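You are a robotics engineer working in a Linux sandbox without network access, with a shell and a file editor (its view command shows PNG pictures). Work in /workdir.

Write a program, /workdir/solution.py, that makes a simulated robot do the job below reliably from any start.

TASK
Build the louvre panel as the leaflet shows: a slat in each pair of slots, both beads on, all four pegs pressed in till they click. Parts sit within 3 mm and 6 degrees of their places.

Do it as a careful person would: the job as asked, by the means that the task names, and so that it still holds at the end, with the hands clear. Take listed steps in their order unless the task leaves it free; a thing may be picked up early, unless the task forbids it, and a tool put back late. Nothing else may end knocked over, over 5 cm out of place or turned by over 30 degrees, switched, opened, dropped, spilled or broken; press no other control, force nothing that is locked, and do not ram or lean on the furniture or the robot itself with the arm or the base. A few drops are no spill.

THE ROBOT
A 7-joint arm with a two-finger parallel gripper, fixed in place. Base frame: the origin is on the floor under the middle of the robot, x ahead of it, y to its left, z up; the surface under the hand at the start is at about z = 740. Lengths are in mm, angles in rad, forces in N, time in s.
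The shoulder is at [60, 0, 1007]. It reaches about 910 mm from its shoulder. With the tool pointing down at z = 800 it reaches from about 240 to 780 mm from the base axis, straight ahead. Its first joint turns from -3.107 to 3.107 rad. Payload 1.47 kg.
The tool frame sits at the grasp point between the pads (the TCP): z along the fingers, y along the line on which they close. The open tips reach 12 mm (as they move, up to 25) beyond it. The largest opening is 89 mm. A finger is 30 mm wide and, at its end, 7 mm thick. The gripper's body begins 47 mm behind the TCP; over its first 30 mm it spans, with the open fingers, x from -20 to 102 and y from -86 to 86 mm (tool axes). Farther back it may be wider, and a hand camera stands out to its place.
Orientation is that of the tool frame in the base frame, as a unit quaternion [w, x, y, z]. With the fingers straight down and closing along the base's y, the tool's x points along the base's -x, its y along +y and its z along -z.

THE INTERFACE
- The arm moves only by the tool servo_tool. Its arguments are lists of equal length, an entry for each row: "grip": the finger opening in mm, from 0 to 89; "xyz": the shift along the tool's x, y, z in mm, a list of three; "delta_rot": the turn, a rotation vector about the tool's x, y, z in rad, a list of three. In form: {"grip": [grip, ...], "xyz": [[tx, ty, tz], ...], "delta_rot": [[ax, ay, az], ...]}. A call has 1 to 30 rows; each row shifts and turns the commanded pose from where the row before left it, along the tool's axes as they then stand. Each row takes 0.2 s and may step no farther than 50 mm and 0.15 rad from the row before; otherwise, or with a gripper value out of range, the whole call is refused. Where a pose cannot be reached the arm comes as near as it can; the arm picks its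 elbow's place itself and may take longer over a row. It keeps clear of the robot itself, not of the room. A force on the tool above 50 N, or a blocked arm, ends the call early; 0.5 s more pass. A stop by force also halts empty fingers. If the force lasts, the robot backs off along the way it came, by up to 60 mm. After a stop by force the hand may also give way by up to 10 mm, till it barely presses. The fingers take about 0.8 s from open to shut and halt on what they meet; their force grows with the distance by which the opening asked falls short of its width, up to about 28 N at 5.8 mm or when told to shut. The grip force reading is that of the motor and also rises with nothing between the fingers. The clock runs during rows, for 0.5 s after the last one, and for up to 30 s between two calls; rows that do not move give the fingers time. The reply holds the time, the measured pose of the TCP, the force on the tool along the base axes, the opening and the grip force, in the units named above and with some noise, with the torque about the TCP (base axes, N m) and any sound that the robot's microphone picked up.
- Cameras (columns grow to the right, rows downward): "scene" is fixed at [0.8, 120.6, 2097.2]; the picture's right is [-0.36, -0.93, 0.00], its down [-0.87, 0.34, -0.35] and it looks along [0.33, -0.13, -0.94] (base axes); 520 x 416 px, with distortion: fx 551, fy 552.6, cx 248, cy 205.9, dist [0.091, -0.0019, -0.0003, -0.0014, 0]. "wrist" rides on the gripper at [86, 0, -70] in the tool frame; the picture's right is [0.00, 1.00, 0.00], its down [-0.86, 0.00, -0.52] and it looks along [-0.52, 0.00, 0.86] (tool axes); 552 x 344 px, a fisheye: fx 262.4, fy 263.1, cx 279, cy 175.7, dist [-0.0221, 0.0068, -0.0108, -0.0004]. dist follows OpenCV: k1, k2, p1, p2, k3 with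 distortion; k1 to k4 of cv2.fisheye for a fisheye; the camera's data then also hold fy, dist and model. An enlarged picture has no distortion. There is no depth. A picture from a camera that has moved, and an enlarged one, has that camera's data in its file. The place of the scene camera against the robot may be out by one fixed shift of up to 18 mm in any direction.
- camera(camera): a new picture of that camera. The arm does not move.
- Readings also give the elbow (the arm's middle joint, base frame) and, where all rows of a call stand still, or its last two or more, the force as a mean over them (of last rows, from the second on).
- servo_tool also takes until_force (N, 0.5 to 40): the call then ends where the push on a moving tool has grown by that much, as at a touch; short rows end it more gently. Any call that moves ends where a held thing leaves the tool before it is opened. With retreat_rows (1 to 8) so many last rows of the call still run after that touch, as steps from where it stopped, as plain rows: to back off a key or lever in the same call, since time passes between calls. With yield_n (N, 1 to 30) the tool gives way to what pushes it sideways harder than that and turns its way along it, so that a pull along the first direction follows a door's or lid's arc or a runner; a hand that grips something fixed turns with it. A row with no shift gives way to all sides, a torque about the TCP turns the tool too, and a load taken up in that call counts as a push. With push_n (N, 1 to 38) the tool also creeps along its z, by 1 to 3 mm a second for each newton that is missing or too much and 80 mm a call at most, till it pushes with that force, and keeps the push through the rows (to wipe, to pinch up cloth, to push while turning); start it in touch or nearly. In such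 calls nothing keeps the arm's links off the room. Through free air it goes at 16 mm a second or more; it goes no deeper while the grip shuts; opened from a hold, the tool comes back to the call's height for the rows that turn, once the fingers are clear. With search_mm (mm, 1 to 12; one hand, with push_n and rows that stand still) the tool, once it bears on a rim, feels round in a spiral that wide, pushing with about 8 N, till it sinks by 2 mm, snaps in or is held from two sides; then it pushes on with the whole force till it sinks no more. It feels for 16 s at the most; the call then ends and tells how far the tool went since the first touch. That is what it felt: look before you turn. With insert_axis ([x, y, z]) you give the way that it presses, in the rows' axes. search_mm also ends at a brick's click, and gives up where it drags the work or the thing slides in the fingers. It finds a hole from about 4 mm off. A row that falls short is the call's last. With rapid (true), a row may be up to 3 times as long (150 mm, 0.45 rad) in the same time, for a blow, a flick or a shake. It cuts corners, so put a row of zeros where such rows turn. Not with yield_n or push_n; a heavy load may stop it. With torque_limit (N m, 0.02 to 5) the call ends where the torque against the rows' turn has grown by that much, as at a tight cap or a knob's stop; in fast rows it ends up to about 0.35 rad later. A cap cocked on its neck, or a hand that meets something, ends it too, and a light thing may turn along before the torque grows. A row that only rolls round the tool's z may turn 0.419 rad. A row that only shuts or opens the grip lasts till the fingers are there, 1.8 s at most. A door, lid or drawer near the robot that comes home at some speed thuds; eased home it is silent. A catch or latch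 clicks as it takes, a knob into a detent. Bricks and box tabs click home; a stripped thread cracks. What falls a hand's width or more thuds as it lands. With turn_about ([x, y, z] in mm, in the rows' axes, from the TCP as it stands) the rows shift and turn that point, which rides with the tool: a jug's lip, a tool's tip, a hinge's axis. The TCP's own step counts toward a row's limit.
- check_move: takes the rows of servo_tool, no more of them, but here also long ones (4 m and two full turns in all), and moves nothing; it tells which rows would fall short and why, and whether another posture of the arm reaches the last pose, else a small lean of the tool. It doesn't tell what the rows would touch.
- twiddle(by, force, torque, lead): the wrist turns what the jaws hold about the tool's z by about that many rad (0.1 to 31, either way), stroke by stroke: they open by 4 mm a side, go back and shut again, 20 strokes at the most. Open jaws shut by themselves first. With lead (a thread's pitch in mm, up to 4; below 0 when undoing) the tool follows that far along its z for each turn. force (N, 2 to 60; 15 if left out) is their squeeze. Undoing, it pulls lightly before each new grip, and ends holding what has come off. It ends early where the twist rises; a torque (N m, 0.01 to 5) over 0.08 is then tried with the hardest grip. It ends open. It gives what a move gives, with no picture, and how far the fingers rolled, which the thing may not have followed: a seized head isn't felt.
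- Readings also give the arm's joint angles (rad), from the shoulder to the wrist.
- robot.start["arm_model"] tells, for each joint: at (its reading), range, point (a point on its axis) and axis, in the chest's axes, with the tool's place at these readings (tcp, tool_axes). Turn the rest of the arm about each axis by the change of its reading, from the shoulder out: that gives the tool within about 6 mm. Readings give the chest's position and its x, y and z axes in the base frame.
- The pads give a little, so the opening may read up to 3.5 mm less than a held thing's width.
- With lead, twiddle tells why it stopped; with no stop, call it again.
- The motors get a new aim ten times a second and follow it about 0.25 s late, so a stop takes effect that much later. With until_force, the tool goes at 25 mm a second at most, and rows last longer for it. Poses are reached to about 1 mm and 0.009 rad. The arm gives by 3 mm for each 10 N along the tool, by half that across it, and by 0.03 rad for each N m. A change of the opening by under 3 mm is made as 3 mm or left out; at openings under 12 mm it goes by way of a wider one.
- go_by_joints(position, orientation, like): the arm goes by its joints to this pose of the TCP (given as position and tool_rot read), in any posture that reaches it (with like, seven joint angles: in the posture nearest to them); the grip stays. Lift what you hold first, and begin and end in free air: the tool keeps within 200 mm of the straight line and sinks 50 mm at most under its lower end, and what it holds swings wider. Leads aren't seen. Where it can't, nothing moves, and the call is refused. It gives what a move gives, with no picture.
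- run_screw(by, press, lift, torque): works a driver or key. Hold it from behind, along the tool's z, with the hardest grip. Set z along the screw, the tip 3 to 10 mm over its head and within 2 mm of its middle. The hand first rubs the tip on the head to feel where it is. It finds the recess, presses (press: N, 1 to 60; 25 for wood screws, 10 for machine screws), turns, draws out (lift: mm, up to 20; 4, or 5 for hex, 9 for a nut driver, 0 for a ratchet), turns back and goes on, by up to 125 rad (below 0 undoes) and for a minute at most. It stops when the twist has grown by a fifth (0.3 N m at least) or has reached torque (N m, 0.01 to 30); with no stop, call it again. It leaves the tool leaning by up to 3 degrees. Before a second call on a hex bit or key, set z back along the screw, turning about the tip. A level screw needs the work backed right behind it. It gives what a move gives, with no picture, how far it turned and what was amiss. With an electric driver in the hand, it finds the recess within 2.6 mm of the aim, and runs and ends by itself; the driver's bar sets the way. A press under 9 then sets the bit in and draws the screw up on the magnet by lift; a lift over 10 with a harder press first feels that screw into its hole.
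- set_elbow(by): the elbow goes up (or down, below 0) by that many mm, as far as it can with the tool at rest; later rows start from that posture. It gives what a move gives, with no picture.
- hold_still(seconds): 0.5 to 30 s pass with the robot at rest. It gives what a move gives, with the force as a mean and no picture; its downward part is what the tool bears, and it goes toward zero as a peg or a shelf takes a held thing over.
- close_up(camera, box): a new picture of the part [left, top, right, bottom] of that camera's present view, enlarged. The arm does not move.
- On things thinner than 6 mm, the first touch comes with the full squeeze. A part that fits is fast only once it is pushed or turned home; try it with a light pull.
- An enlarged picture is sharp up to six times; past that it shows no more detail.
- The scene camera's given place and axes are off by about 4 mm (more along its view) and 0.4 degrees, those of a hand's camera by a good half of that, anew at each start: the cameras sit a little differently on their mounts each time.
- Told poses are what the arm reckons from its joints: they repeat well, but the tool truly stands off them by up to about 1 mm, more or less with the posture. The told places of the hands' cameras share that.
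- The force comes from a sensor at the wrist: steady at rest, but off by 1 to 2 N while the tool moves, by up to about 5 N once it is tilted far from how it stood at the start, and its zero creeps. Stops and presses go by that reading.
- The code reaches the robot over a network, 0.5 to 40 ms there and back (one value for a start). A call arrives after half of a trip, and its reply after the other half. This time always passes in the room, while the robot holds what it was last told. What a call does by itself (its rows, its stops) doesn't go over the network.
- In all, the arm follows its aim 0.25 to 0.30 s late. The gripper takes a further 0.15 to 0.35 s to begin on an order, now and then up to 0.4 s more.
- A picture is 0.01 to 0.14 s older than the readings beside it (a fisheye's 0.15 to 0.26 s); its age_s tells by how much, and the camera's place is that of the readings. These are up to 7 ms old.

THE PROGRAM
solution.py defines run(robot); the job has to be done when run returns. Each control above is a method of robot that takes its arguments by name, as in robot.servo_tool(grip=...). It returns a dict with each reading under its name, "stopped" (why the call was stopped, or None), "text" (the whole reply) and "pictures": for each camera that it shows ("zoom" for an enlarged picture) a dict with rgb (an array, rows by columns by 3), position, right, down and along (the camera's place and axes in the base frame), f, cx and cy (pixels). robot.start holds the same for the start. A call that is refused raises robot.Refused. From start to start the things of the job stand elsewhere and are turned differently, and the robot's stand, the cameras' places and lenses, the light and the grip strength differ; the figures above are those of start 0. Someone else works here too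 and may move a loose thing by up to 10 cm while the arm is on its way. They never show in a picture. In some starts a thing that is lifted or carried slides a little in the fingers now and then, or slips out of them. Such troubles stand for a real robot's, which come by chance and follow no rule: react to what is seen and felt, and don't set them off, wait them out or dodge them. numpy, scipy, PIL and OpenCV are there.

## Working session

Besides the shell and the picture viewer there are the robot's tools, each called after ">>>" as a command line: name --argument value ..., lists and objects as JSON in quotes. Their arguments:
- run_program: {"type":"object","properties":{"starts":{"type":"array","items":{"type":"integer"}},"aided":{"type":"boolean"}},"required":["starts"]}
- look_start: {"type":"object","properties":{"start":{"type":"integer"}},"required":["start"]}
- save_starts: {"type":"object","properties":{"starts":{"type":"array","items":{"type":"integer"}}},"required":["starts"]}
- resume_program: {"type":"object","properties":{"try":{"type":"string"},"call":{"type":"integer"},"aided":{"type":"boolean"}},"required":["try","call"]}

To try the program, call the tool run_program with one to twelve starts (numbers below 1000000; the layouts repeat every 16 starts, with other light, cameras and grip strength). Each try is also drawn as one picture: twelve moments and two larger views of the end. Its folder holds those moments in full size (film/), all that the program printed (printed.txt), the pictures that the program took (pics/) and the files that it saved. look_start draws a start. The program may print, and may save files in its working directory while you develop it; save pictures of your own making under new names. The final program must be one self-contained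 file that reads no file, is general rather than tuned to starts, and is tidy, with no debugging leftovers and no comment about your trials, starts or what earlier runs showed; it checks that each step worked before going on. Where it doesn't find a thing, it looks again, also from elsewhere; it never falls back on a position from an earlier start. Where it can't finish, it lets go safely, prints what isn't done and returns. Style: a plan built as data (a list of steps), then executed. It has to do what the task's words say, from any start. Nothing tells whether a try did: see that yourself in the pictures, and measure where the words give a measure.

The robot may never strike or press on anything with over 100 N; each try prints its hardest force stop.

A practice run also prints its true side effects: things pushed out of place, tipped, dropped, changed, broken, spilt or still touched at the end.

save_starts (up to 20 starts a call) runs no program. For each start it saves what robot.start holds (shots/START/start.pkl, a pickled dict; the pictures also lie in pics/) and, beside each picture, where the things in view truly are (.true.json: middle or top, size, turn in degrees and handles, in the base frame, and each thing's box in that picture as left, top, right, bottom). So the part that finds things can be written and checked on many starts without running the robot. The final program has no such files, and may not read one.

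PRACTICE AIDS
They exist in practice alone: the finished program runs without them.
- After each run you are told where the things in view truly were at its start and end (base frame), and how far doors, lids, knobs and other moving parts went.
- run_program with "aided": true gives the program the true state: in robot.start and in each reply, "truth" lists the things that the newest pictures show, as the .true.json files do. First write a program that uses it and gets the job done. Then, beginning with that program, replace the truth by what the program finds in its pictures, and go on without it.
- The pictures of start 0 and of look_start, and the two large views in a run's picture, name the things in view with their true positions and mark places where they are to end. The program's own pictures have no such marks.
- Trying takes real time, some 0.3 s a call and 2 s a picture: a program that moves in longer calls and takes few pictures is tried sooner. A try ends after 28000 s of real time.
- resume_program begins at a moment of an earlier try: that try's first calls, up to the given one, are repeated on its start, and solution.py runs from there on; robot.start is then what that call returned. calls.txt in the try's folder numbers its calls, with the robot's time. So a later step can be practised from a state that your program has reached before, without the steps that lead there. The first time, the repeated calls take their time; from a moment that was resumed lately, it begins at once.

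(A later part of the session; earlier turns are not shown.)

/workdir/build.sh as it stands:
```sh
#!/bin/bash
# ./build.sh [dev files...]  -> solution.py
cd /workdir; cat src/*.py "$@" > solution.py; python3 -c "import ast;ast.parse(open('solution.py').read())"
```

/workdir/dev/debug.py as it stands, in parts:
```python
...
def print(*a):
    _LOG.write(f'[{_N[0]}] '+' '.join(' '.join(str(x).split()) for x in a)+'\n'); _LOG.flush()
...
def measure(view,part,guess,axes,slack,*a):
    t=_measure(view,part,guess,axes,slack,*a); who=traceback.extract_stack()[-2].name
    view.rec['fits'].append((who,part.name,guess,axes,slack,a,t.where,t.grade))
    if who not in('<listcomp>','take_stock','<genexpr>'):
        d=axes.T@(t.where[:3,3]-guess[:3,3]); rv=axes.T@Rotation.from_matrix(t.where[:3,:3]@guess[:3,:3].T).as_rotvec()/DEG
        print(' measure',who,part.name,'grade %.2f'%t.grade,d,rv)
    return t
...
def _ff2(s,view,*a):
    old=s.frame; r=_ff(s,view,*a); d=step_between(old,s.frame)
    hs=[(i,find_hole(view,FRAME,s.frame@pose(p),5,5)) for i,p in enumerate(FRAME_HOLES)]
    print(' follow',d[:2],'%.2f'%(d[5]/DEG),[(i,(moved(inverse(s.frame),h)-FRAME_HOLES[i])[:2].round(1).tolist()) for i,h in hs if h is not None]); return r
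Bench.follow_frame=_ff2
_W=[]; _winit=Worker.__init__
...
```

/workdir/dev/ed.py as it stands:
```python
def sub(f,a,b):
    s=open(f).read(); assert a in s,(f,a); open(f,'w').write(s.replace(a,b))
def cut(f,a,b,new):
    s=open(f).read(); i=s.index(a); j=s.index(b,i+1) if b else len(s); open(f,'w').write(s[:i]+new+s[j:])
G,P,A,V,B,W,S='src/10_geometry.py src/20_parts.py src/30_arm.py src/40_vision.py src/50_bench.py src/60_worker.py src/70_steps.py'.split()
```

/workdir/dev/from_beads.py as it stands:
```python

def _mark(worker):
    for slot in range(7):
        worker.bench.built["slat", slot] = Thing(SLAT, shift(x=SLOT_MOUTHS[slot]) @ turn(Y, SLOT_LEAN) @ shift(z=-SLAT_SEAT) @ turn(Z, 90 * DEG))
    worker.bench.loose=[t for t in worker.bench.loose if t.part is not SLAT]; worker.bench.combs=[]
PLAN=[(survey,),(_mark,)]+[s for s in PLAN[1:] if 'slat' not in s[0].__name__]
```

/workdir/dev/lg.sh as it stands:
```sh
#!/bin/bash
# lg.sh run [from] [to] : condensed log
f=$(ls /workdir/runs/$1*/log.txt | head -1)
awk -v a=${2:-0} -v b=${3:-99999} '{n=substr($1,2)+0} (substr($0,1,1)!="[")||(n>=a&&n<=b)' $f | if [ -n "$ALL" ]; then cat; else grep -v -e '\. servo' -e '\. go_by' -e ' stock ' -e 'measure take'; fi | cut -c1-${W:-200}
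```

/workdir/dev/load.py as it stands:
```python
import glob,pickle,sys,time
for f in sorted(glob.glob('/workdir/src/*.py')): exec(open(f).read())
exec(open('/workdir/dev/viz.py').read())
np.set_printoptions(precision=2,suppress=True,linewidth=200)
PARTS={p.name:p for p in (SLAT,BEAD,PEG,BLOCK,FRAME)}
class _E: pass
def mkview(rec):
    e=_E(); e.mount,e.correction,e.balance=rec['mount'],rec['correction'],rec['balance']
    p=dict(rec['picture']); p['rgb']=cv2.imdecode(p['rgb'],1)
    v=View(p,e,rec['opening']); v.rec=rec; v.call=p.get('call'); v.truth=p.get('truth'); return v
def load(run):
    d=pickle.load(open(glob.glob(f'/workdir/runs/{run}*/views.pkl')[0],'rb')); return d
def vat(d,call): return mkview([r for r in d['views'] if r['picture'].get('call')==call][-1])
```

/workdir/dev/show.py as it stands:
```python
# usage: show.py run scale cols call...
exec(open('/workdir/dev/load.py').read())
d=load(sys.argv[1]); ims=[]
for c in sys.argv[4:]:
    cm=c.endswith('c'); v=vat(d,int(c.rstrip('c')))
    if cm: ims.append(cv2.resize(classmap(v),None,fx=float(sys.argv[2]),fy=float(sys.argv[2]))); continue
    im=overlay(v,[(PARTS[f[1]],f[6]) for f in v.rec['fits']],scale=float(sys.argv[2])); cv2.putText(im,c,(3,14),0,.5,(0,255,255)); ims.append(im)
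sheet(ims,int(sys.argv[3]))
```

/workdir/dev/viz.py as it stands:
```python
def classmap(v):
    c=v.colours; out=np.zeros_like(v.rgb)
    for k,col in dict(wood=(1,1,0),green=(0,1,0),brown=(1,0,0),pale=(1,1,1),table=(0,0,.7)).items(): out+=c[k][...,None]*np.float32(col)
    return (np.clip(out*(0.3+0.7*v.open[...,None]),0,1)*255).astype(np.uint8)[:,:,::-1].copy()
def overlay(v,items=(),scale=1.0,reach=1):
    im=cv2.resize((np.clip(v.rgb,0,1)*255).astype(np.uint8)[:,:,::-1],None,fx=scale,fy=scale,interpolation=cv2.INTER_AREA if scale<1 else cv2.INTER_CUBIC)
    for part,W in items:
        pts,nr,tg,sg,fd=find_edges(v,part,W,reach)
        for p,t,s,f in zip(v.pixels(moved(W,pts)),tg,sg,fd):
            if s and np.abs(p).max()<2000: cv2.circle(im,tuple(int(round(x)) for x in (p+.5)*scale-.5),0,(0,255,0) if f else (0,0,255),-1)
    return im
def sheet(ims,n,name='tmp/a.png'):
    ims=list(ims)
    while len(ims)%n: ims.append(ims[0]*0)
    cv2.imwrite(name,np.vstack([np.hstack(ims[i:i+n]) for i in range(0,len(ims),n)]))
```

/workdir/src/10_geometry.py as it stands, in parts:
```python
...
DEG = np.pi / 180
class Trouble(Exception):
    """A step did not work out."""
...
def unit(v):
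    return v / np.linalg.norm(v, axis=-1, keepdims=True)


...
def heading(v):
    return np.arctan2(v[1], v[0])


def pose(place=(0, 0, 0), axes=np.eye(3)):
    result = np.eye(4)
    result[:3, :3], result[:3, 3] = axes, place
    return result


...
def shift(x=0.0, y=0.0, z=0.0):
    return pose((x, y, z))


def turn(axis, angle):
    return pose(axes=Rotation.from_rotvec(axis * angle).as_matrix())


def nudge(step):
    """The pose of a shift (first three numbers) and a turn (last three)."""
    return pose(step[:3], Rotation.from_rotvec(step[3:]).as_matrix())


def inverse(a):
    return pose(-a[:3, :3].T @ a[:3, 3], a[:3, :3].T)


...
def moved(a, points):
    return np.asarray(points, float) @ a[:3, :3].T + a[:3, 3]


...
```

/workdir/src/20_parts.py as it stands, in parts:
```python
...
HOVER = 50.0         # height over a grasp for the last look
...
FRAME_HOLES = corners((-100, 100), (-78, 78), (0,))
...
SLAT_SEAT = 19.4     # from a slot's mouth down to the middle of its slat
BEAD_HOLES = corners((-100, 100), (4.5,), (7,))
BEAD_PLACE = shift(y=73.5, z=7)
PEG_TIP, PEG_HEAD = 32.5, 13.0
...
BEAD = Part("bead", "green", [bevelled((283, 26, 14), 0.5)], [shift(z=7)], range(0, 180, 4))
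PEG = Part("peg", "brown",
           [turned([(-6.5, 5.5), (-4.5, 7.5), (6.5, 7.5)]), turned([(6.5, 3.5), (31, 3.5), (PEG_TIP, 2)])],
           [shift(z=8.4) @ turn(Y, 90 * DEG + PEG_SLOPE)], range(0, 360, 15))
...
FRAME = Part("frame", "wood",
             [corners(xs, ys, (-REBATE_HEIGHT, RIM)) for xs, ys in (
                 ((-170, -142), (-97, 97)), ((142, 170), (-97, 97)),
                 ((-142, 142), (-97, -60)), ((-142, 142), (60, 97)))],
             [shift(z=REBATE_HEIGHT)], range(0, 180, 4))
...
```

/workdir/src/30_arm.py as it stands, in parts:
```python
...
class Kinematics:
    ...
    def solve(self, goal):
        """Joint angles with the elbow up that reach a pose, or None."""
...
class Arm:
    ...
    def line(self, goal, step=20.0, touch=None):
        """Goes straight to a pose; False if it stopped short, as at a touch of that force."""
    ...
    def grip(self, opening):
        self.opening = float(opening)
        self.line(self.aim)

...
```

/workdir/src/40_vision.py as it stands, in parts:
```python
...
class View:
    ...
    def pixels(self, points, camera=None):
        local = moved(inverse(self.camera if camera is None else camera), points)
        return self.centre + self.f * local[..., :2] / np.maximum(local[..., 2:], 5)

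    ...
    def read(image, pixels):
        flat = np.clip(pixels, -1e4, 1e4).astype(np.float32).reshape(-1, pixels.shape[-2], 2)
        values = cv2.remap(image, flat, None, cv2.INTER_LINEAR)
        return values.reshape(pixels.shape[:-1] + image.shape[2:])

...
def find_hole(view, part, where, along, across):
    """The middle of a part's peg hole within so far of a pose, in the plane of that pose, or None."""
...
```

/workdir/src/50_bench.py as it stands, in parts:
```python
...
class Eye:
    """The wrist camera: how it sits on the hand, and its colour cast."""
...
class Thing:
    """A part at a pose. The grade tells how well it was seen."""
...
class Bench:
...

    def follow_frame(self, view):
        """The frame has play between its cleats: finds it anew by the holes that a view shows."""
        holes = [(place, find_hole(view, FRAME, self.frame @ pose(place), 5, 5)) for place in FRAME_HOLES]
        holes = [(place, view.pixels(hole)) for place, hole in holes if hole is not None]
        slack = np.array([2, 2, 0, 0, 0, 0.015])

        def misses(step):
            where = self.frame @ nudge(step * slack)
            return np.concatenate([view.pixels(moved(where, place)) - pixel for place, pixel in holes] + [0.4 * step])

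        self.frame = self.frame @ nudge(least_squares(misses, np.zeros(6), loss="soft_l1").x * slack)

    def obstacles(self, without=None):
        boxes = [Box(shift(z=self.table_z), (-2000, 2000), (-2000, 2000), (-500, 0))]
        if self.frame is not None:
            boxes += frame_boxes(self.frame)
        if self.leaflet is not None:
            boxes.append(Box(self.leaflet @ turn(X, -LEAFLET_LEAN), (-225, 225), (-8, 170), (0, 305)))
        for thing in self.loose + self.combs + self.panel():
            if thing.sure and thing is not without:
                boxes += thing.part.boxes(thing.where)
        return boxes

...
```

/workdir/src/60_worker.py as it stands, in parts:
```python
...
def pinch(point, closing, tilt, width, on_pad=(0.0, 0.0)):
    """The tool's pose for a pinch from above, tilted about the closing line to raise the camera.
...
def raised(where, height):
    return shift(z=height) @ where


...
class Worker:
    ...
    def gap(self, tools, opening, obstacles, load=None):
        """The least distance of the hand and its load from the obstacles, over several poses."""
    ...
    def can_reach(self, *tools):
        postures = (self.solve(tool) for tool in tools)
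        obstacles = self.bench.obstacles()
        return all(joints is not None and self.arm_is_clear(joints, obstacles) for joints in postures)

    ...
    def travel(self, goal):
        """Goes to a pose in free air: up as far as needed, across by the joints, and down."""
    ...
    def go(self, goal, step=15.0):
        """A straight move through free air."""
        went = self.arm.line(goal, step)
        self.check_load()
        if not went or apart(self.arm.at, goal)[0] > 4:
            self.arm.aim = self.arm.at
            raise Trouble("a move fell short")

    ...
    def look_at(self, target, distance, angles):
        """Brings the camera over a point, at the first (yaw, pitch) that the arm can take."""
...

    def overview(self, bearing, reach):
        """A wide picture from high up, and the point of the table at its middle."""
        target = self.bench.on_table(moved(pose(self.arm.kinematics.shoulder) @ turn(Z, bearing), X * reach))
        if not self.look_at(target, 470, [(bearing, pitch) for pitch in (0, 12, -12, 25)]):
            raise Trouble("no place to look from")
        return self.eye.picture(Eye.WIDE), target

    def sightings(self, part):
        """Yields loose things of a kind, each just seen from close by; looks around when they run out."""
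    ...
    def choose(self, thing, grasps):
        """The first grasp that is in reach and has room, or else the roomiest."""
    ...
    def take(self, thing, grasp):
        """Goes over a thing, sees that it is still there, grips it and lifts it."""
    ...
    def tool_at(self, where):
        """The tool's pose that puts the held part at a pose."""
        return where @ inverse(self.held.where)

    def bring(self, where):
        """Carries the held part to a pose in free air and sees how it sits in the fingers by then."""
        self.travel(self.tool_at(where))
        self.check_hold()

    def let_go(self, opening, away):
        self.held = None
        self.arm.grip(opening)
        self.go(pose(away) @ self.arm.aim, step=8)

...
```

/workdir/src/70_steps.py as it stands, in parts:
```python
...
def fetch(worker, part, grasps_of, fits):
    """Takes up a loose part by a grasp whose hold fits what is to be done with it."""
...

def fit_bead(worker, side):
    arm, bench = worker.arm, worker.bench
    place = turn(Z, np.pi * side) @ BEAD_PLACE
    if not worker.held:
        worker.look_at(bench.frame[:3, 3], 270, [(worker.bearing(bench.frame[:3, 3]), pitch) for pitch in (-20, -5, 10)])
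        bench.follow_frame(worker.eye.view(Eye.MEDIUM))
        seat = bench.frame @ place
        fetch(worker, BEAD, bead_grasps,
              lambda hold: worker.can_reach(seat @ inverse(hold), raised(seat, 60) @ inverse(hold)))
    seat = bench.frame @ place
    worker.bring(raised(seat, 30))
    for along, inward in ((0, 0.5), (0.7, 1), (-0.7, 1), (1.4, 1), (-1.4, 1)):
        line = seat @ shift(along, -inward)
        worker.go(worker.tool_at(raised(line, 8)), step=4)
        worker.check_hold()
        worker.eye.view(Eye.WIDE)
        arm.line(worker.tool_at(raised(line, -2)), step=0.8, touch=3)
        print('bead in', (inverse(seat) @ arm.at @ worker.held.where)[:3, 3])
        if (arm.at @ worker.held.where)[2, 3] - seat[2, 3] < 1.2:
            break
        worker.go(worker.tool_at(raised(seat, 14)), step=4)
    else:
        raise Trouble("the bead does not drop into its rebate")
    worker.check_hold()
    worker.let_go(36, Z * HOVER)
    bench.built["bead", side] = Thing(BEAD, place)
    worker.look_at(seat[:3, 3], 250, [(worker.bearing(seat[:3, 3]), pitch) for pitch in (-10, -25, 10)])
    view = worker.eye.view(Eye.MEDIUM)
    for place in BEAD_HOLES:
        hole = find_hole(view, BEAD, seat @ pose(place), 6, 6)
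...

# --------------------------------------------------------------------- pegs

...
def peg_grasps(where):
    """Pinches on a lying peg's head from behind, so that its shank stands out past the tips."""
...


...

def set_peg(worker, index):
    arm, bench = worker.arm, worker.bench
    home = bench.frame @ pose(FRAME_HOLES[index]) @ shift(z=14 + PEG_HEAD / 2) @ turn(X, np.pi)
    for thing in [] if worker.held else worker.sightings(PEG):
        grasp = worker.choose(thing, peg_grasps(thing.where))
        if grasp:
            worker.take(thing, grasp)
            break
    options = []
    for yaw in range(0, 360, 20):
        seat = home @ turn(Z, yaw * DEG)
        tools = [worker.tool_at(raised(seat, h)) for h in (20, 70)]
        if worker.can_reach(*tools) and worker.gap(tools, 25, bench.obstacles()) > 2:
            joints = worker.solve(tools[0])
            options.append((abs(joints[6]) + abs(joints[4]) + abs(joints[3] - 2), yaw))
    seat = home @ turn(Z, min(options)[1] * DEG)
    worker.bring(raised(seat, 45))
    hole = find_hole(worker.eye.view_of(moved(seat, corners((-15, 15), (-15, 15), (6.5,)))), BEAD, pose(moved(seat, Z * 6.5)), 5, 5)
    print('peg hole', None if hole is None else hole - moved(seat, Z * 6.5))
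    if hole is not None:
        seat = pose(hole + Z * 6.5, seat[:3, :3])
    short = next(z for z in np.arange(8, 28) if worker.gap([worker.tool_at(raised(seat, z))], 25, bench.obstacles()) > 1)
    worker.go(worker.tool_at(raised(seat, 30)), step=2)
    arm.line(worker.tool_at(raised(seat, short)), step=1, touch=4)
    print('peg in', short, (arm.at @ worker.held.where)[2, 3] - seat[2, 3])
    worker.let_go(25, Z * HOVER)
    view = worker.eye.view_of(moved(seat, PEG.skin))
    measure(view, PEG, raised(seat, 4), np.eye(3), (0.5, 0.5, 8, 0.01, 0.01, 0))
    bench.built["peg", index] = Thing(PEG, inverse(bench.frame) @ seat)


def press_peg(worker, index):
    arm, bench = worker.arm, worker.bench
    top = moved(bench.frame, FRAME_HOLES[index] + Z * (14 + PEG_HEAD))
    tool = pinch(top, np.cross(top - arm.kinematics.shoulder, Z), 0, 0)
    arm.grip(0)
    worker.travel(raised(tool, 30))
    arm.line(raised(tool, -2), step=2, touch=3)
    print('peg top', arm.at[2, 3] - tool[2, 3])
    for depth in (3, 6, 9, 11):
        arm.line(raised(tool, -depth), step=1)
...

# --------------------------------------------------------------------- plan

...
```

```bash
cd /workdir; dev/lg.sh 013
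```

```text
[1] == survey []
[23] == _mark []
[23] == fit_bead [0]
[26] follow [0.12 0.22] -0.00 [(0, [-0.1, 0.0]), (1, [-0.1, -0.0]), (2, [0.1, -0.1]), (3, [0.1, 0.0])]
[41] measure check_hold bead grade 0.93 [ 0.21 0.46 -0.03] [ 0.01 -0. 0.23]
[44] measure check_hold bead grade 0.94 [-0.04 -0.02 -0.17] [ 0. -0.06 0. ]
[47] bead in [0.12 0.21 2.11]
[51] measure check_hold bead grade 0.91 [-0.02 0.02 -0.19] [ 0. -0.31 -0.02]
[54] bead in [ 0.7 -0.93 2.13]
[58] measure check_hold bead grade 0.92 [-0.04 0.02 -0.19] [ 0. -0.27 -0.02]
[61] bead in [-1.2 -0.35 0.38]
[63] measure check_hold bead grade 0.92 [-0.02 -0.03 0.1 ] [ 0. 0.14 -0.03]
[69] bead hole [-0.22 -2.28 0. ]
[69] bead hole [-0.08 -1.92 0. ]
[69] == fit_bead [1]
[72] follow [-0.29 -2.3 ] 0.16 [(0, [0.0, 2.4]), (1, [-5.3, -0.8]), (2, [0.1, 1.6]), (3, [6.3, -0.9])]
[87] measure check_hold bead grade 0.95 [-0.29 0.42 -0.57] [0.01 0.01 0.21]
[90] measure check_hold bead grade 0.92 [-0. 0.01 -0.04] [ 0. -0.05 -0.02]
[93] bead in [ 0.49 -0.79 3.93]
[97] measure check_hold bead grade 0.93 [ 0. 0. -0.03] [ 0. -0.02 -0.01]
[100] bead in [ 0.84 -1.68 1.7 ]
[104] measure check_hold bead grade 0.93 [ 0.02 -0.03 -0.23] [-0. -0.35 -0. ]
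[107] bead in [-0.76 -0.94 4.45]
[111] measure check_hold bead grade 0.94 [ 0.04 -0.01 0.06] [0. 0.09 0.01]
[114] bead in [ 1.8 -0.79 1.8 ]
[118] measure check_hold bead grade 0.94 [ 0.03 -0.01 -0.28] [ 0. -0.59 0. ]
[121] bead in [-1.81 -0.98 2.45]
[122] TROUBLE the bead does not drop into its rebate
[122] == fit_bead [1]
[126] measure check_hold bead grade 0.94 [ 0.01 -0.01 0.15] [-0. 0.65 0.03]
[129] measure check_hold bead grade 0.93 [ 0. -0.01 -0.03] [ 0. -0.05 -0.01]
[132] bead in [ 0.02 -0.63 4.02]
[136] measure check_hold bead grade 0.94 [-0. -0.02 0.03] [0. 0.11 0. ]
[139] bead in [ 0.84 -1.33 1.18]
[141] measure check_hold bead grade 0.94 [-0.02 0.04 -0.23] [ 0. -0.36 -0.06]
[147] bead hole [ 0.39 -1.41 0. ]
[147] bead hole [ 0.5 -1.62 0. ]
[147] == set_peg [0]
[165] measure check_hold peg grade 0.76 [ 0.91 0.55 -0.27] [-0.07 -6.29 0.05]
[167] peg hole [2.33 0.88 0. ]
[169] peg in 15 25.480758109131784
[173] measure set_peg peg grade 0.00 [0. 0. 0.] [0. 0. 0.]
[173] == press_peg [0]
[176] peg top -1.7725953844927744
[177] press 3 -2.6725953844927517 [-0.7 0.6 -0.4] False
[178] press 6 -6.172595384492752 [-0.7 0.5 -0.2] False
[179] press 9 -8.572595384492843 [-0.7 0.6 -0.1] False
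[180] press 11 -10.772595384492774 [-1.1 0.4 -0.3] False
[181] == set_peg [1]
[201] measure check_hold peg grade 0.80 [-8.89 0.49 7.36] [-0.11 10.09 0.09]
[203] peg hole [ 0.42 -0.23 0. ]
[204] TROUBLE a move fell short
[204] == set_peg [1]
[208] measure check_hold peg grade 0.66 [ 1.06 -0.06 -1. ] [-0.12 -2.3 0.09]
[210] peg hole [-0.19 -1.45 0. ]
[212] peg in 17 25.04529028262084
[216] measure set_peg peg grade 0.00 [0. 0. 0.] [0. 0. 0.]
[216] == press_peg [1]
[219] peg top -2.0725953844928426
[220] press 3 -3.0725953844928426 [-1. 0.4 -0.4] False
[221] press 6 -6.372595384492797 [-0.8 0.3 -0.4] False
[222] press 9 -8.672595384492752 [-0.9 0.3 -0.3] False
[223] press 11 -11.072595384492843 [-1. 0.3 -0.1] False
[224] == set_peg [2]
[241] measure check_hold peg grade 0.76 [0.15 0.51 2.43] [ 0.03 -7.63 -0.01]
[243] peg hole [3.09 0.46 0. ]
[245] peg in 8 23.745489856810423
[249] measure set_peg peg grade 0.03 [0.05 0.34 9.88] [ 0.02 -0.01 -0. ]
[249] == press_peg [2]
[252] peg top -1.7725953844927744
[253] press 3 -3.0725953844928426 [-1. 0.5 -0.3] False
[254] press 6 -6.372595384492797 [-0.7 0.5 -0.2] False
[255] press 9 -9.372595384492797 [-0.7 0.4 -0.5] False
[256] press 11 -10.47259538449282 [-0.7 0.4 -0.2] False
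[257] == set_peg [3]
[274] measure check_hold peg grade 0.73 [-4.82 0.39 3.46] [-0.02 4.05 0.02]
[276] peg hole [-0.28 -1.57 0. ]
[278] peg in 19 26.31192806657441
[282] measure set_peg peg grade 0.00 [0. 0. 0.] [0. 0. 0.]
[282] == press_peg [3]
[285] peg top -2.47259538449282
[286] press 3 -3.5725953844928426 [-1. 0.3 -0.5] False
[287] press 6 -6.072595384492843 [-1.2 0.5 -0.6] False
[288] press 9 -9.672595384492752 [-1. 0.7 -0.3] False
[289] press 11 -10.772595384492774 [-1. 0.7 -0.2] False
[290] frame (array([492.85, -22.02, 775.27]), np.float64(-91.27914972457067)) cpu 25.374505222
```

```bash
cd /workdir && ALL=1 dev/lg.sh 013 42 66 | grep servo; python3 dev/show.py 013 0.9 3 46 63 69 141 147 167
```

```text
[42] . servo t 375.8 [568.2, 0.5, 813.6] F [-0.5, 0.2, -0.8] w 25.9   
[47] . servo t 380.6 [568.9, 0.6, 807.7] F [-0.9, 0.7, 0.8] w 25.9 touch stopped in row 11: TOUCHED 
[48] . servo t 382.0 [568.9, 0.9, 819.2] F [-0.6, 0.5, -0.8] w 25.9   
[49] . servo t 382.9 [567.3, -0.2, 813.3] F [-0.5, 0.2, -0.7] w 25.9   
[54] . servo t 387.7 [567.8, -0.0, 807.6] F [-1.0, 0.8, 0.6] w 25.9 touch stopped in row 11: TOUCHED 
[55] . servo t 389.0 [569.1, 0.6, 819.5] F [-0.5, 0.5, -1.0] w 25.9   
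[56] . servo t 390.0 [567.8, 1.9, 813.3] F [-0.3, 0.1, -0.9] w 25.9   
[61] . servo t 395.3 [568.4, 1.7, 805.9] F [-0.5, 0.3, -0.2] w 25.9 touch stopped in row 13: TOUCHED 
[64] . servo t 397.5 [567.5, 1.6, 805.7] F [-0.4, 0.4, -0.4] w 36.0   
[65] . servo t 399.4 [568.2, 1.7, 855.9] F [-0.6, 0.4, -0.5] w 36.0   
[66] . servo t 400.8 [568.1, 1.7, 855.8] F [-0.7, 0.4, -0.5] w 88.8   
```

View /workdir/tmp/a.png

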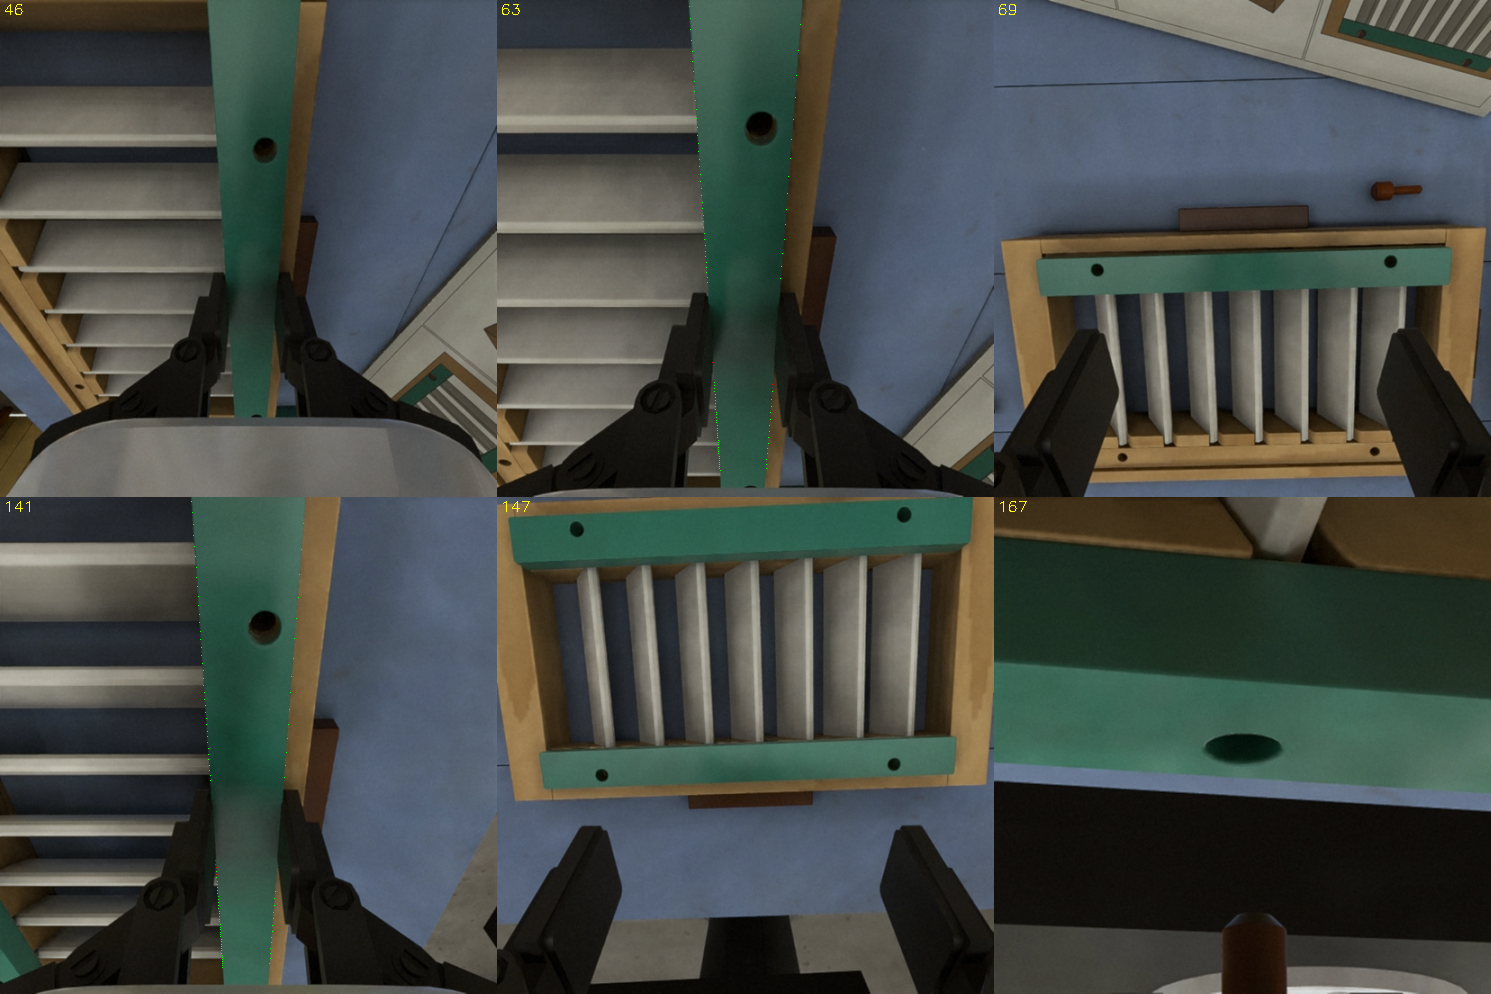

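```bash
cd /workdir && grep 'measure take peg' runs/013*/log.txt; ALL=1 dev/lg.sh 013 186 213 | grep -e servo -e go_by -e REF | cut -c1-220; cat > tmp/t1.py <<'EOF'
exec(open('dev/load.py').read())
d=load('013')
for c in (165,201,208,241,274):
    v=vat(d,c); f=v.rec['fits'][-1]
    t=[t for t in v.truth if 'peg' in t['name'] and t['centre'][2]>800]
    print(c,'nominal',moved(f[2],Z*13),f[2][:3,2],'fit',moved(f[6],Z*13),[(x['centre'],x['yaw'],x['tilt']) for x in t], 'view dir',unit(f[2][:3,3]-v.camera[:3,3]))
EOF
python3 tmp/t1.py;  python3 dev/show.py 013 0.65 4 165 201 241 274
```

```text
[157] measure take peg grade 0.90 [0.7 0.32 0. ] [ 0. -0. -0.48]
[193] measure take peg grade 0.71 [-0.02 0.47 0. ] [ 0. -0. 0.26]
[232] measure take peg grade 0.77 [-0.54 -0.55 0. ] [0. 0. 0.7]
[265] measure take peg grade 0.90 [-1.24 0.46 0. ] [ 0. -0. 0.07]
[186] . go_by t 543.8 [313.1, -289.5, 933.4] F [-0.5, 0.5, 0.2] w 88.8   
[189] . servo t 547.6 [314.2, -291.7, 934.7] F [-0.8, 0.8, -0.3] w 44.9   
[190] . go_by t 551.1 [332.1, -290.7, 839.3] F [-0.9, 0.6, -0.3] w 44.9   
[191] . servo t 552.0 [331.7, -290.3, 818.8] F [-0.5, 0.9, -0.3] w 44.4   
[194] . servo t 554.8 [332.0, -289.7, 814.2] F [-0.6, 0.7, -0.5] w 24.7   
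[195] . servo t 557.7 [331.8, -289.6, 769.0] F [-0.9, 0.6, -0.2] w 24.5 touch  
[196] . servo t 559.1 [331.8, -289.6, 769.0] F [-0.8, 0.5, -0.3] w 14.4   
[197] . servo t 561.4 [331.9, -289.1, 819.2] F [-0.9, 0.5, -0.4] w 14.4   
[198] . servo t 562.5 [332.0, -289.3, 839.0] F [-0.8, 0.6, -0.4] w 14.4   
[199] . go_by t 566.5 [591.6, 79.1, 851.3] F [-0.9, 1.0, -0.2] w 14.4   
[204] . servo t 571.5 [601.1, 80.5, 834.5] F [-1.0, 0.3, -0.6] w 14.4   
[205] . servo t 572.6 [590.5, 79.0, 854.8] F [-0.9, 0.6, -0.6] w 14.4   
[206] . go_by t 574.6 [583.1, 45.4, 847.0] F [-1.0, 0.5, -0.3] w 14.4   
[211] . servo t 578.7 [583.3, 46.4, 832.9] F [-0.6, 0.4, -0.4] w 14.4   
[212] . servo t 581.0 [583.6, 46.0, 828.3] F [-0.8, 0.2, 0.0] w 14.4 touch stopped in row 9: TOUCHED 
[213] . servo t 582.1 [583.6, 46.1, 828.2] F [-0.8, 0.3, -0.4] w 24.5   
165 nominal [417.03  79.68 827.69] [ 0. -0. -1.] fit [416.56  79.03 827.37] [([417.0, 79.0, 828.0], 23.0, 1)] view dir [-0.99 -0.16 -0.04]
201 nominal [573.26  76.38 827.91] [ 0. -0. -1.] fit [564.32  74.49 826.38] [([573.0, 76.0, 828.0], -6.0, 0)] view dir [-0.97 -0.15 -0.21]
208 nominal [572.75  75.7  827.14] [-0. -0. -1.] fit [573.07  74.83 827.21] [([576.0, 68.0, 828.0], -86.0, 10)] view dir [-0.33  0.94 -0.03]
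241 nominal [ 412.78 -119.79  828.16] [-0. -0. -1.] fit [ 409.89 -119.74  826.12] [([412.0, -120.0, 828.0], 3.0, 1)] view dir [-0.96  0.18 -0.21]
274 nominal [ 568.89 -123.56  828.07] [ 0. -0. -1.] fit [ 568.59 -118.57  828.63] [([569.0, -123.0, 829.0], -107.0, 1)] view dir [ 0.02  1.   -0.04]
```

View /workdir/tmp/a.png

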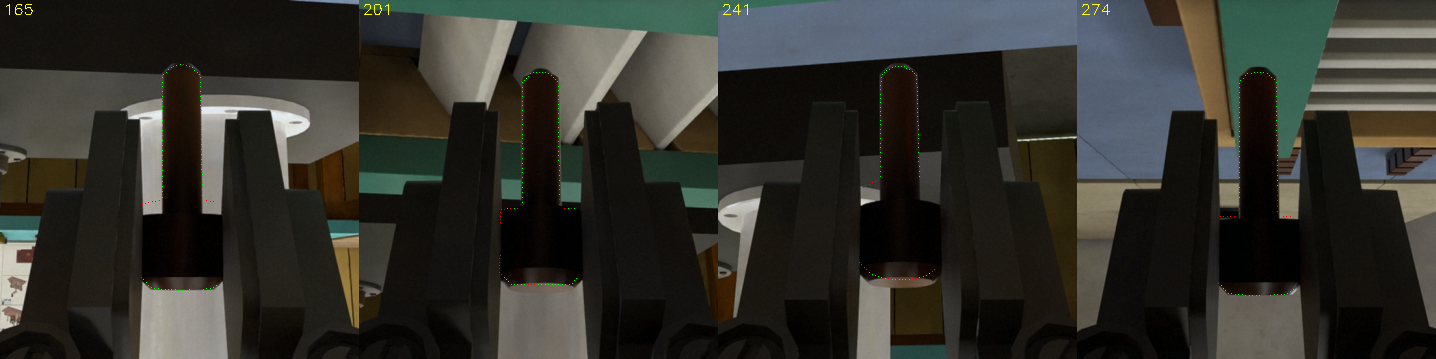

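```bash
cd /workdir && python3 - <<'EOF'
exec(open('dev/ed.py').read())
cut(B,'    def follow_frame','    def obstacles','''    def open_holes(self):
        """The holes without a peg: the part that is uppermost there, and the mouth in the frame's axes."""
        return {index: (BEAD, place + Z * BEAD_HEIGHT) if ("bead", int(place[1] < 0)) in self.built else (FRAME, place)
                for index, place in enumerate(FRAME_HOLES) if ("peg", index) not in self.built}

    def follow_frame(self, view):
        """The frame has play between its cleats: finds it anew by its open holes, and gives those."""
        mouths = self.open_holes()
        holes = {index: find_hole(view, part, self.frame @ pose(place), 6, 6)
                 for index, (part, place) in mouths.items()}
        holes = {index: hole for index, hole in holes.items() if hole is not None}
        slack = np.array([2, 2, 0, 0, 0, 0.015])

        def misses(step):
            where = self.frame @ nudge(step * slack)
            return np.concatenate([view.pixels(moved(where, mouths[index][1])) - view.pixels(hole)
                                   for index, hole in holes.items()] + [0.4 * step])

        self.frame = self.frame @ nudge(least_squares(misses, np.zeros(6), loss="soft_l1").x * slack)
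        return holes

''')
sub(P,"BEAD_HOLES =","BEAD_HEIGHT = 14.0\nBEAD_HOLES =")
sub(W,'''    def overview(self''','''    def look_at_panel(self, yaw=0.0):
        """A view of the panel from above, and its open holes."""
        frame = self.bench.frame
        yaw += heading(frame[:3, 1] * np.sign(frame[:3, 1] @ frame[:3, 3]))
        target = moved(pose(frame[:3, 3]) @ turn(Z, yaw), -35 * X)
        if not self.look_at(target, 255, [(yaw, pitch) for pitch in (-10, -22, 5, -35)]):
            raise Trouble("no place to see the panel from")
        view = self.eye.view(Eye.MEDIUM)
        return view, self.bench.follow_frame(view)

    def overview(self''')
cut(S,'def fit_bead','# --------------------------------------------------------------------- pegs','''def fit_bead(worker, side):
    arm, bench = worker.arm, worker.bench
    place = turn(Z, np.pi * side) @ BEAD_PLACE
    if not worker.held:
        worker.look_at_panel()
        seat = bench.frame @ place
        fetch(worker, BEAD, bead_grasps,
              lambda hold: worker.can_reach(seat @ inverse(hold), raised(seat, 60) @ inverse(hold)))
    seat = bench.frame @ place
    worker.bring(seat @ shift(0, -2, 25))
    worker.go(worker.tool_at(seat @ shift(0, -2, 9)), step=4)
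    arm.line(worker.tool_at(seat @ shift(0, -2, -1)), step=1, touch=10)
    print('bead down', (inverse(seat) @ arm.at @ worker.held.where)[:3, 3], arm.force)
    for along, outward in ((3, -2), (-3, -2), (0, -2), (0, 3)):
        arm.line(worker.tool_at(seat @ shift(along, outward, -1)), step=1, touch=12)
        print('bead rub', (inverse(seat) @ arm.at @ worker.held.where)[:3, 3], seat[:3, :3].T @ arm.force)
    worker.let_go(36, Z * HOVER)
    bench.built["bead", side] = Thing(BEAD, place)
    worker.look_at_panel()


''')
cut(S,'def set_peg','# --------------------------------------------------------------------- plan','''def set_peg(worker, index):
    arm, bench = worker.arm, worker.bench
    hole = worker.look_at_panel()[1][index]
    home = pose(hole + Z * PEG_HEAD / 2) @ turn(X, np.pi)
    for thing in [] if worker.held else worker.sightings(PEG):
        grasp = worker.choose(thing, peg_grasps(thing.where))
        if grasp:
            worker.take(thing, grasp)
            break
    options = []
    for yaw in range(0, 360, 20):
        seat = home @ turn(Z, yaw * DEG)
        tools = [worker.tool_at(raised(seat, h)) for h in (18, 70)]
        if worker.can_reach(*tools) and worker.gap(tools, 25, bench.obstacles()) > 2:
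            joints = worker.solve(tools[0])
            options.append((abs(joints[6]) + abs(joints[4]) + 3 * abs(joints[3] - 2), yaw))
    seat = home @ turn(Z, min(options)[1] * DEG)
    worker.travel(worker.tool_at(raised(seat, 42)))
    short = next(z for z in np.arange(8, 28) if worker.gap([worker.tool_at(raised(seat, z))], 25, bench.obstacles()) > 1)
    arm.line(worker.tool_at(raised(seat, short)), step=1.2, touch=4)
    print('peg in', short, (arm.at @ worker.held.where)[2, 3] - seat[2, 3], arm.joints)
    worker.let_go(25, Z * HOVER)
    bench.built["peg", index] = Thing(PEG, inverse(bench.frame) @ seat)
    view, _ = worker.look_at_panel()
    measure(view, PEG, raised(seat, 4), np.eye(3), (0.5, 0.5, 8, 0.01, 0.01, 0))


def press_peg(worker, index):
    arm, bench = worker.arm, worker.bench
    top = moved(bench.frame, FRAME_HOLES[index] + Z * (14 + PEG_HEAD))
    tool = pinch(top, np.cross(top - arm.kinematics.shoulder, Z), 0, 0)
    arm.grip(0)
    worker.travel(raised(tool, 30))
    arm.line(raised(tool, -2), step=2, touch=3)
    print('peg top', arm.at[2, 3] - tool[2, 3])
    for depth in (0, 2, 4, 6, 8, 10):
        arm.line(raised(tool, -depth), step=1)
        print('press', depth, arm.at[2, 3] - tool[2, 3], arm.force, 'click' in arm.told)
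        if 'click' in arm.told:
            print(arm.told)
            break
    worker.go(raised(tool, HOVER), step=8)


''')
cut('dev/debug.py',"    hs=[(i,find_hole","Bench.follow_frame=","""    print(' follow',d[:2],'%.2f'%(d[5]/DEG),[(i,(moved(inverse(s.frame),h)-FRAME_HOLES[i])[:2].round(1).tolist()) for i,h in r.items()]); return r
""")
EOF
./build.sh dev/debug.py dev/from_beads.py
```

```text
(no output)
```

>>> resume_program --try "010_start8" --call 197 --aided true

```text
start 8: the program ran to its end; ended at 431 s after 86 calls; force stops 0; side effects: none; picture: runs/014_start8/film.png
truly, at the start (base frame, mm): louvre slat middle [505.0, 408.0, 763.0], turned -91.0 degrees; louvre slat middle [504.0, 376.0, 763.0], turned -91.0 degrees; louvre slat middle [503.0, 344.0, 763.0], turned -91.0 degrees; louvre slat middle [502.0, 312.0, 763.0], turned -91.0 degrees; louvre slat middle [502.0, 280.0, 763.0], turned -91.0 degrees; louvre slat middle [501.0, 248.0, 763.0], turned -91.0 degrees; louvre slat middle [500.0, 216.0, 763.0], turned -91.0 degrees; louvre bead middle [503.0, -248.0, 747.0], turned -178.0 degrees; louvre bead middle [663.0, -332.0, 747.0], turned 176.0 degrees; bead peg middle [326.0, -308.0, 746.0], turned -167.0 degrees; bead peg middle [379.0, -308.0, 746.0], turned 67.0 degrees; bead peg middle [478.0, -321.0, 746.0], turned -133.0 degrees; bead peg middle [617.0, -145.0, 746.0], turned -29.0 degrees
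truly, at the end (base frame, mm): louvre slat middle [493.0, -131.0, 759.0], turned -91.0 degrees; louvre slat middle [493.0, -95.0, 759.0], turned -91.0 degrees; louvre slat middle [496.0, 85.0, 759.0], turned -91.0 degrees; louvre slat middle [496.0, 49.0, 759.0], turned -91.0 degrees; louvre slat middle [496.0, 13.0, 759.0], turned -91.0 degrees; louvre slat middle [494.0, -23.0, 759.0], turned -91.0 degrees; louvre slat middle [494.0, -59.0, 759.0], turned -91.0 degrees; louvre bead middle [568.0, -25.0, 782.0], turned -91.0 degrees; louvre bead middle [420.0, -22.0, 782.0], turned 89.0 degrees; bead peg middle [326.0, -308.0, 746.0], turned -167.0 degrees; bead peg middle [379.0, -308.0, 746.0], turned 67.0 degrees; bead peg middle [478.0, -321.0, 746.0], turned -133.0 degrees; bead peg middle [617.0, -145.0, 746.0], turned -29.0 degrees; louvre frame middle [494.0, -23.0, 759.0], turned -91.0 degrees; leaflet middle [820.0, -35.0, 873.0], turned -107.0 degrees
```

```bash
cd /workdir; W=700 dev/lg.sh 014
```

```text
[1] == survey []
[23] == _mark []
[23] == fit_bead [0]
[26] follow [0.14 0.31] 0.06 [(1, [0.0, -0.0]), (2, [-0.0, -0.0]), (3, [-0.0, 0.0])]
[41] measure check_hold bead grade 0.94 [ 0.02 0.47 -0.62] [ 0.01 0.09 -0.01]
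[43] bead down [ 0.53 -1.91 1.87] [-1.7 0.7 3.8]
[44] bead rub [ 1.26 -1.73 1.6 ] [-1.38 -0.83 3.4 ]
[45] bead rub [-1.49 -2.02 -0.08] [ 3.31 -0.23 2.1 ]
[46] bead rub [-1.39 -2.11 -0.38] [-1.1 0.18 2.1 ]
[47] bead rub [-0.39 0.74 -0.31] [-0.63 -3.71 3.9 ]
[53] follow [0.42 0.08] 0.01 [(1, [0.1, -0.2]), (2, [-0.5, -0.0]), (3, [0.1, 0.2])]
[53] == fit_bead [1]
[56] follow [-0.14 -0.19] 0.02 [(1, [0.1, -0.2]), (2, [-0.4, -0.1]), (3, [0.1, 0.2])]
[71] measure check_hold bead grade 0.95 [ 0.4 0.41 -0.18] [ 0.01 -0.02 0.04]
[73] bead down [ 0.23 -2.67 2.18] [-1.4 1.5 6.3]
[74] bead rub [ 2.06 -2.23 0.13] [-2.51 0.55 0.4 ]
[75] bead rub [-1.28 -2.13 0.09] [5.39 0.61 0. ]
[76] bead rub [-0.58 -1.92 -0.11] [ 0.29 0.51 -0.6 ]
[77] bead rub [-0.58 1.65 0.05] [ 0.84 -1.78 -0.7 ]
[83] follow [ 2.08 -0.73] 0.39 [(1, [-0.0, -0.0]), (3, [0.0, 0.0])]
[83] == set_peg [0]
[86] follow [0.03 0.19] 0.00 [(1, [-0.1, -0.0]), (3, [0.1, -0.0])]
Traceback (most recent call last):
  File "solution.py", line 1255, in run
    try: _run(_Spy(robot))
         ~~~~^^^^^^^^^^^^^
  File "solution.py", line 1203, in run
    step(worker, *arguments)
    ~~~~^^^^^^^^^^^^^^^^^^^^
  File "solution.py", line 1149, in set_peg
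    hole = worker.look_at_panel()[1][index]
           ~~~~~~~~~~~~~~~~~~~~~~~~~^^^^^^^
KeyError: 0
[86] frame (array([494.54, -24.82, 774.68]), np.float64(-90.73359533035419)) cpu 17.122824362
```

```bash
cd /workdir && python3 dev/show.py 014 0.9 2 53 86
```

```text
(no output)
```

View /workdir/tmp/a.png

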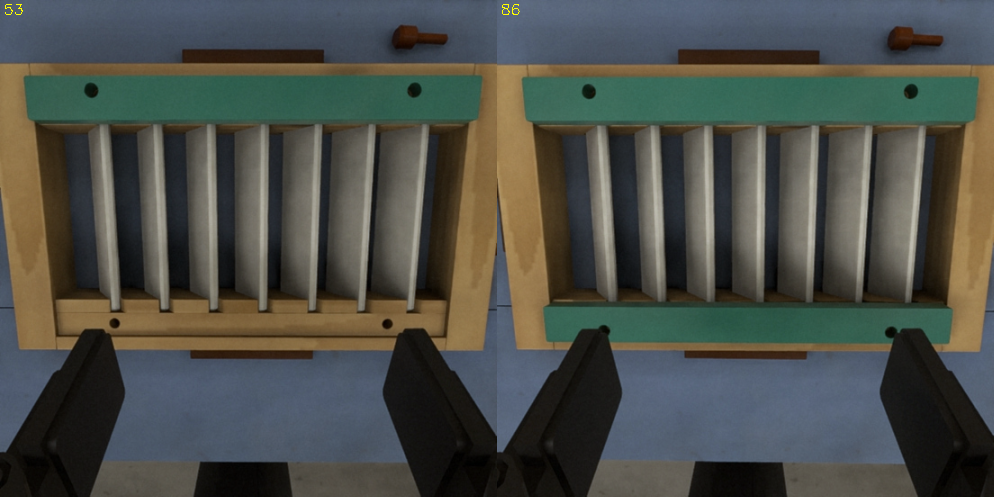

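```bash
cd /workdir && python3 - <<'EOF'
exec(open('dev/ed.py').read())
sub(W,"-35 * X)\n        if not self.look_at(target, 255, [(yaw, pitch) for pitch in (-10, -22, 5, -35)])","-62 * X)\n        if not self.look_at(target, 265, [(yaw, pitch) for pitch in (-18, -30, -5, 8)])")
EOF
./build.sh dev/debug.py dev/from_beads.py
```

```text
(no output)
```

>>> resume_program --try "010_start8" --call 197 --aided true

```text
start 8: the program ran to its end; ended at 1270 s after 700 calls; force stops 1, the hardest at 50 N; side effects: none; picture: runs/015_start8/film.png
truly, at the start (base frame, mm): louvre slat middle [505.0, 408.0, 763.0], turned -91.0 degrees; louvre slat middle [504.0, 376.0, 763.0], turned -91.0 degrees; louvre slat middle [503.0, 344.0, 763.0], turned -91.0 degrees; louvre slat middle [502.0, 312.0, 763.0], turned -91.0 degrees; louvre slat middle [502.0, 280.0, 763.0], turned -91.0 degrees; louvre slat middle [501.0, 248.0, 763.0], turned -91.0 degrees; louvre slat middle [500.0, 216.0, 763.0], turned -91.0 degrees; louvre bead middle [503.0, -248.0, 747.0], turned -178.0 degrees; louvre bead middle [663.0, -332.0, 747.0], turned 176.0 degrees; bead peg middle [326.0, -308.0, 746.0], turned -167.0 degrees; bead peg middle [379.0, -308.0, 746.0], turned 67.0 degrees; bead peg middle [478.0, -321.0, 746.0], turned -133.0 degrees; bead peg middle [617.0, -145.0, 746.0], turned -29.0 degrees
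truly, at the end (base frame, mm): louvre slat middle [493.0, -131.0, 759.0], turned -91.0 degrees; louvre slat middle [493.0, -95.0, 759.0], turned -91.0 degrees; louvre slat middle [497.0, 85.0, 759.0], turned -91.0 degrees; louvre slat middle [496.0, 49.0, 759.0], turned -91.0 degrees; louvre slat middle [496.0, 13.0, 759.0], turned -91.0 degrees; louvre slat middle [495.0, -23.0, 759.0], turned -91.0 degrees; louvre slat middle [494.0, -59.0, 759.0], turned -91.0 degrees; louvre bead middle [421.0, -22.0, 782.0], turned 89.0 degrees; louvre bead middle [569.0, -25.0, 782.0], turned -91.0 degrees; bead peg middle [415.0, -122.0, 781.0], turned -35.0 degrees; bead peg middle [575.0, 75.0, 782.0], turned 113.0 degrees; bead peg middle [419.0, 78.0, 782.0], turned 24.0 degrees; bead peg middle [617.0, -145.0, 746.0], turned -29.0 degrees; louvre frame middle [495.0, -23.0, 759.0], turned -91.0 degrees
```

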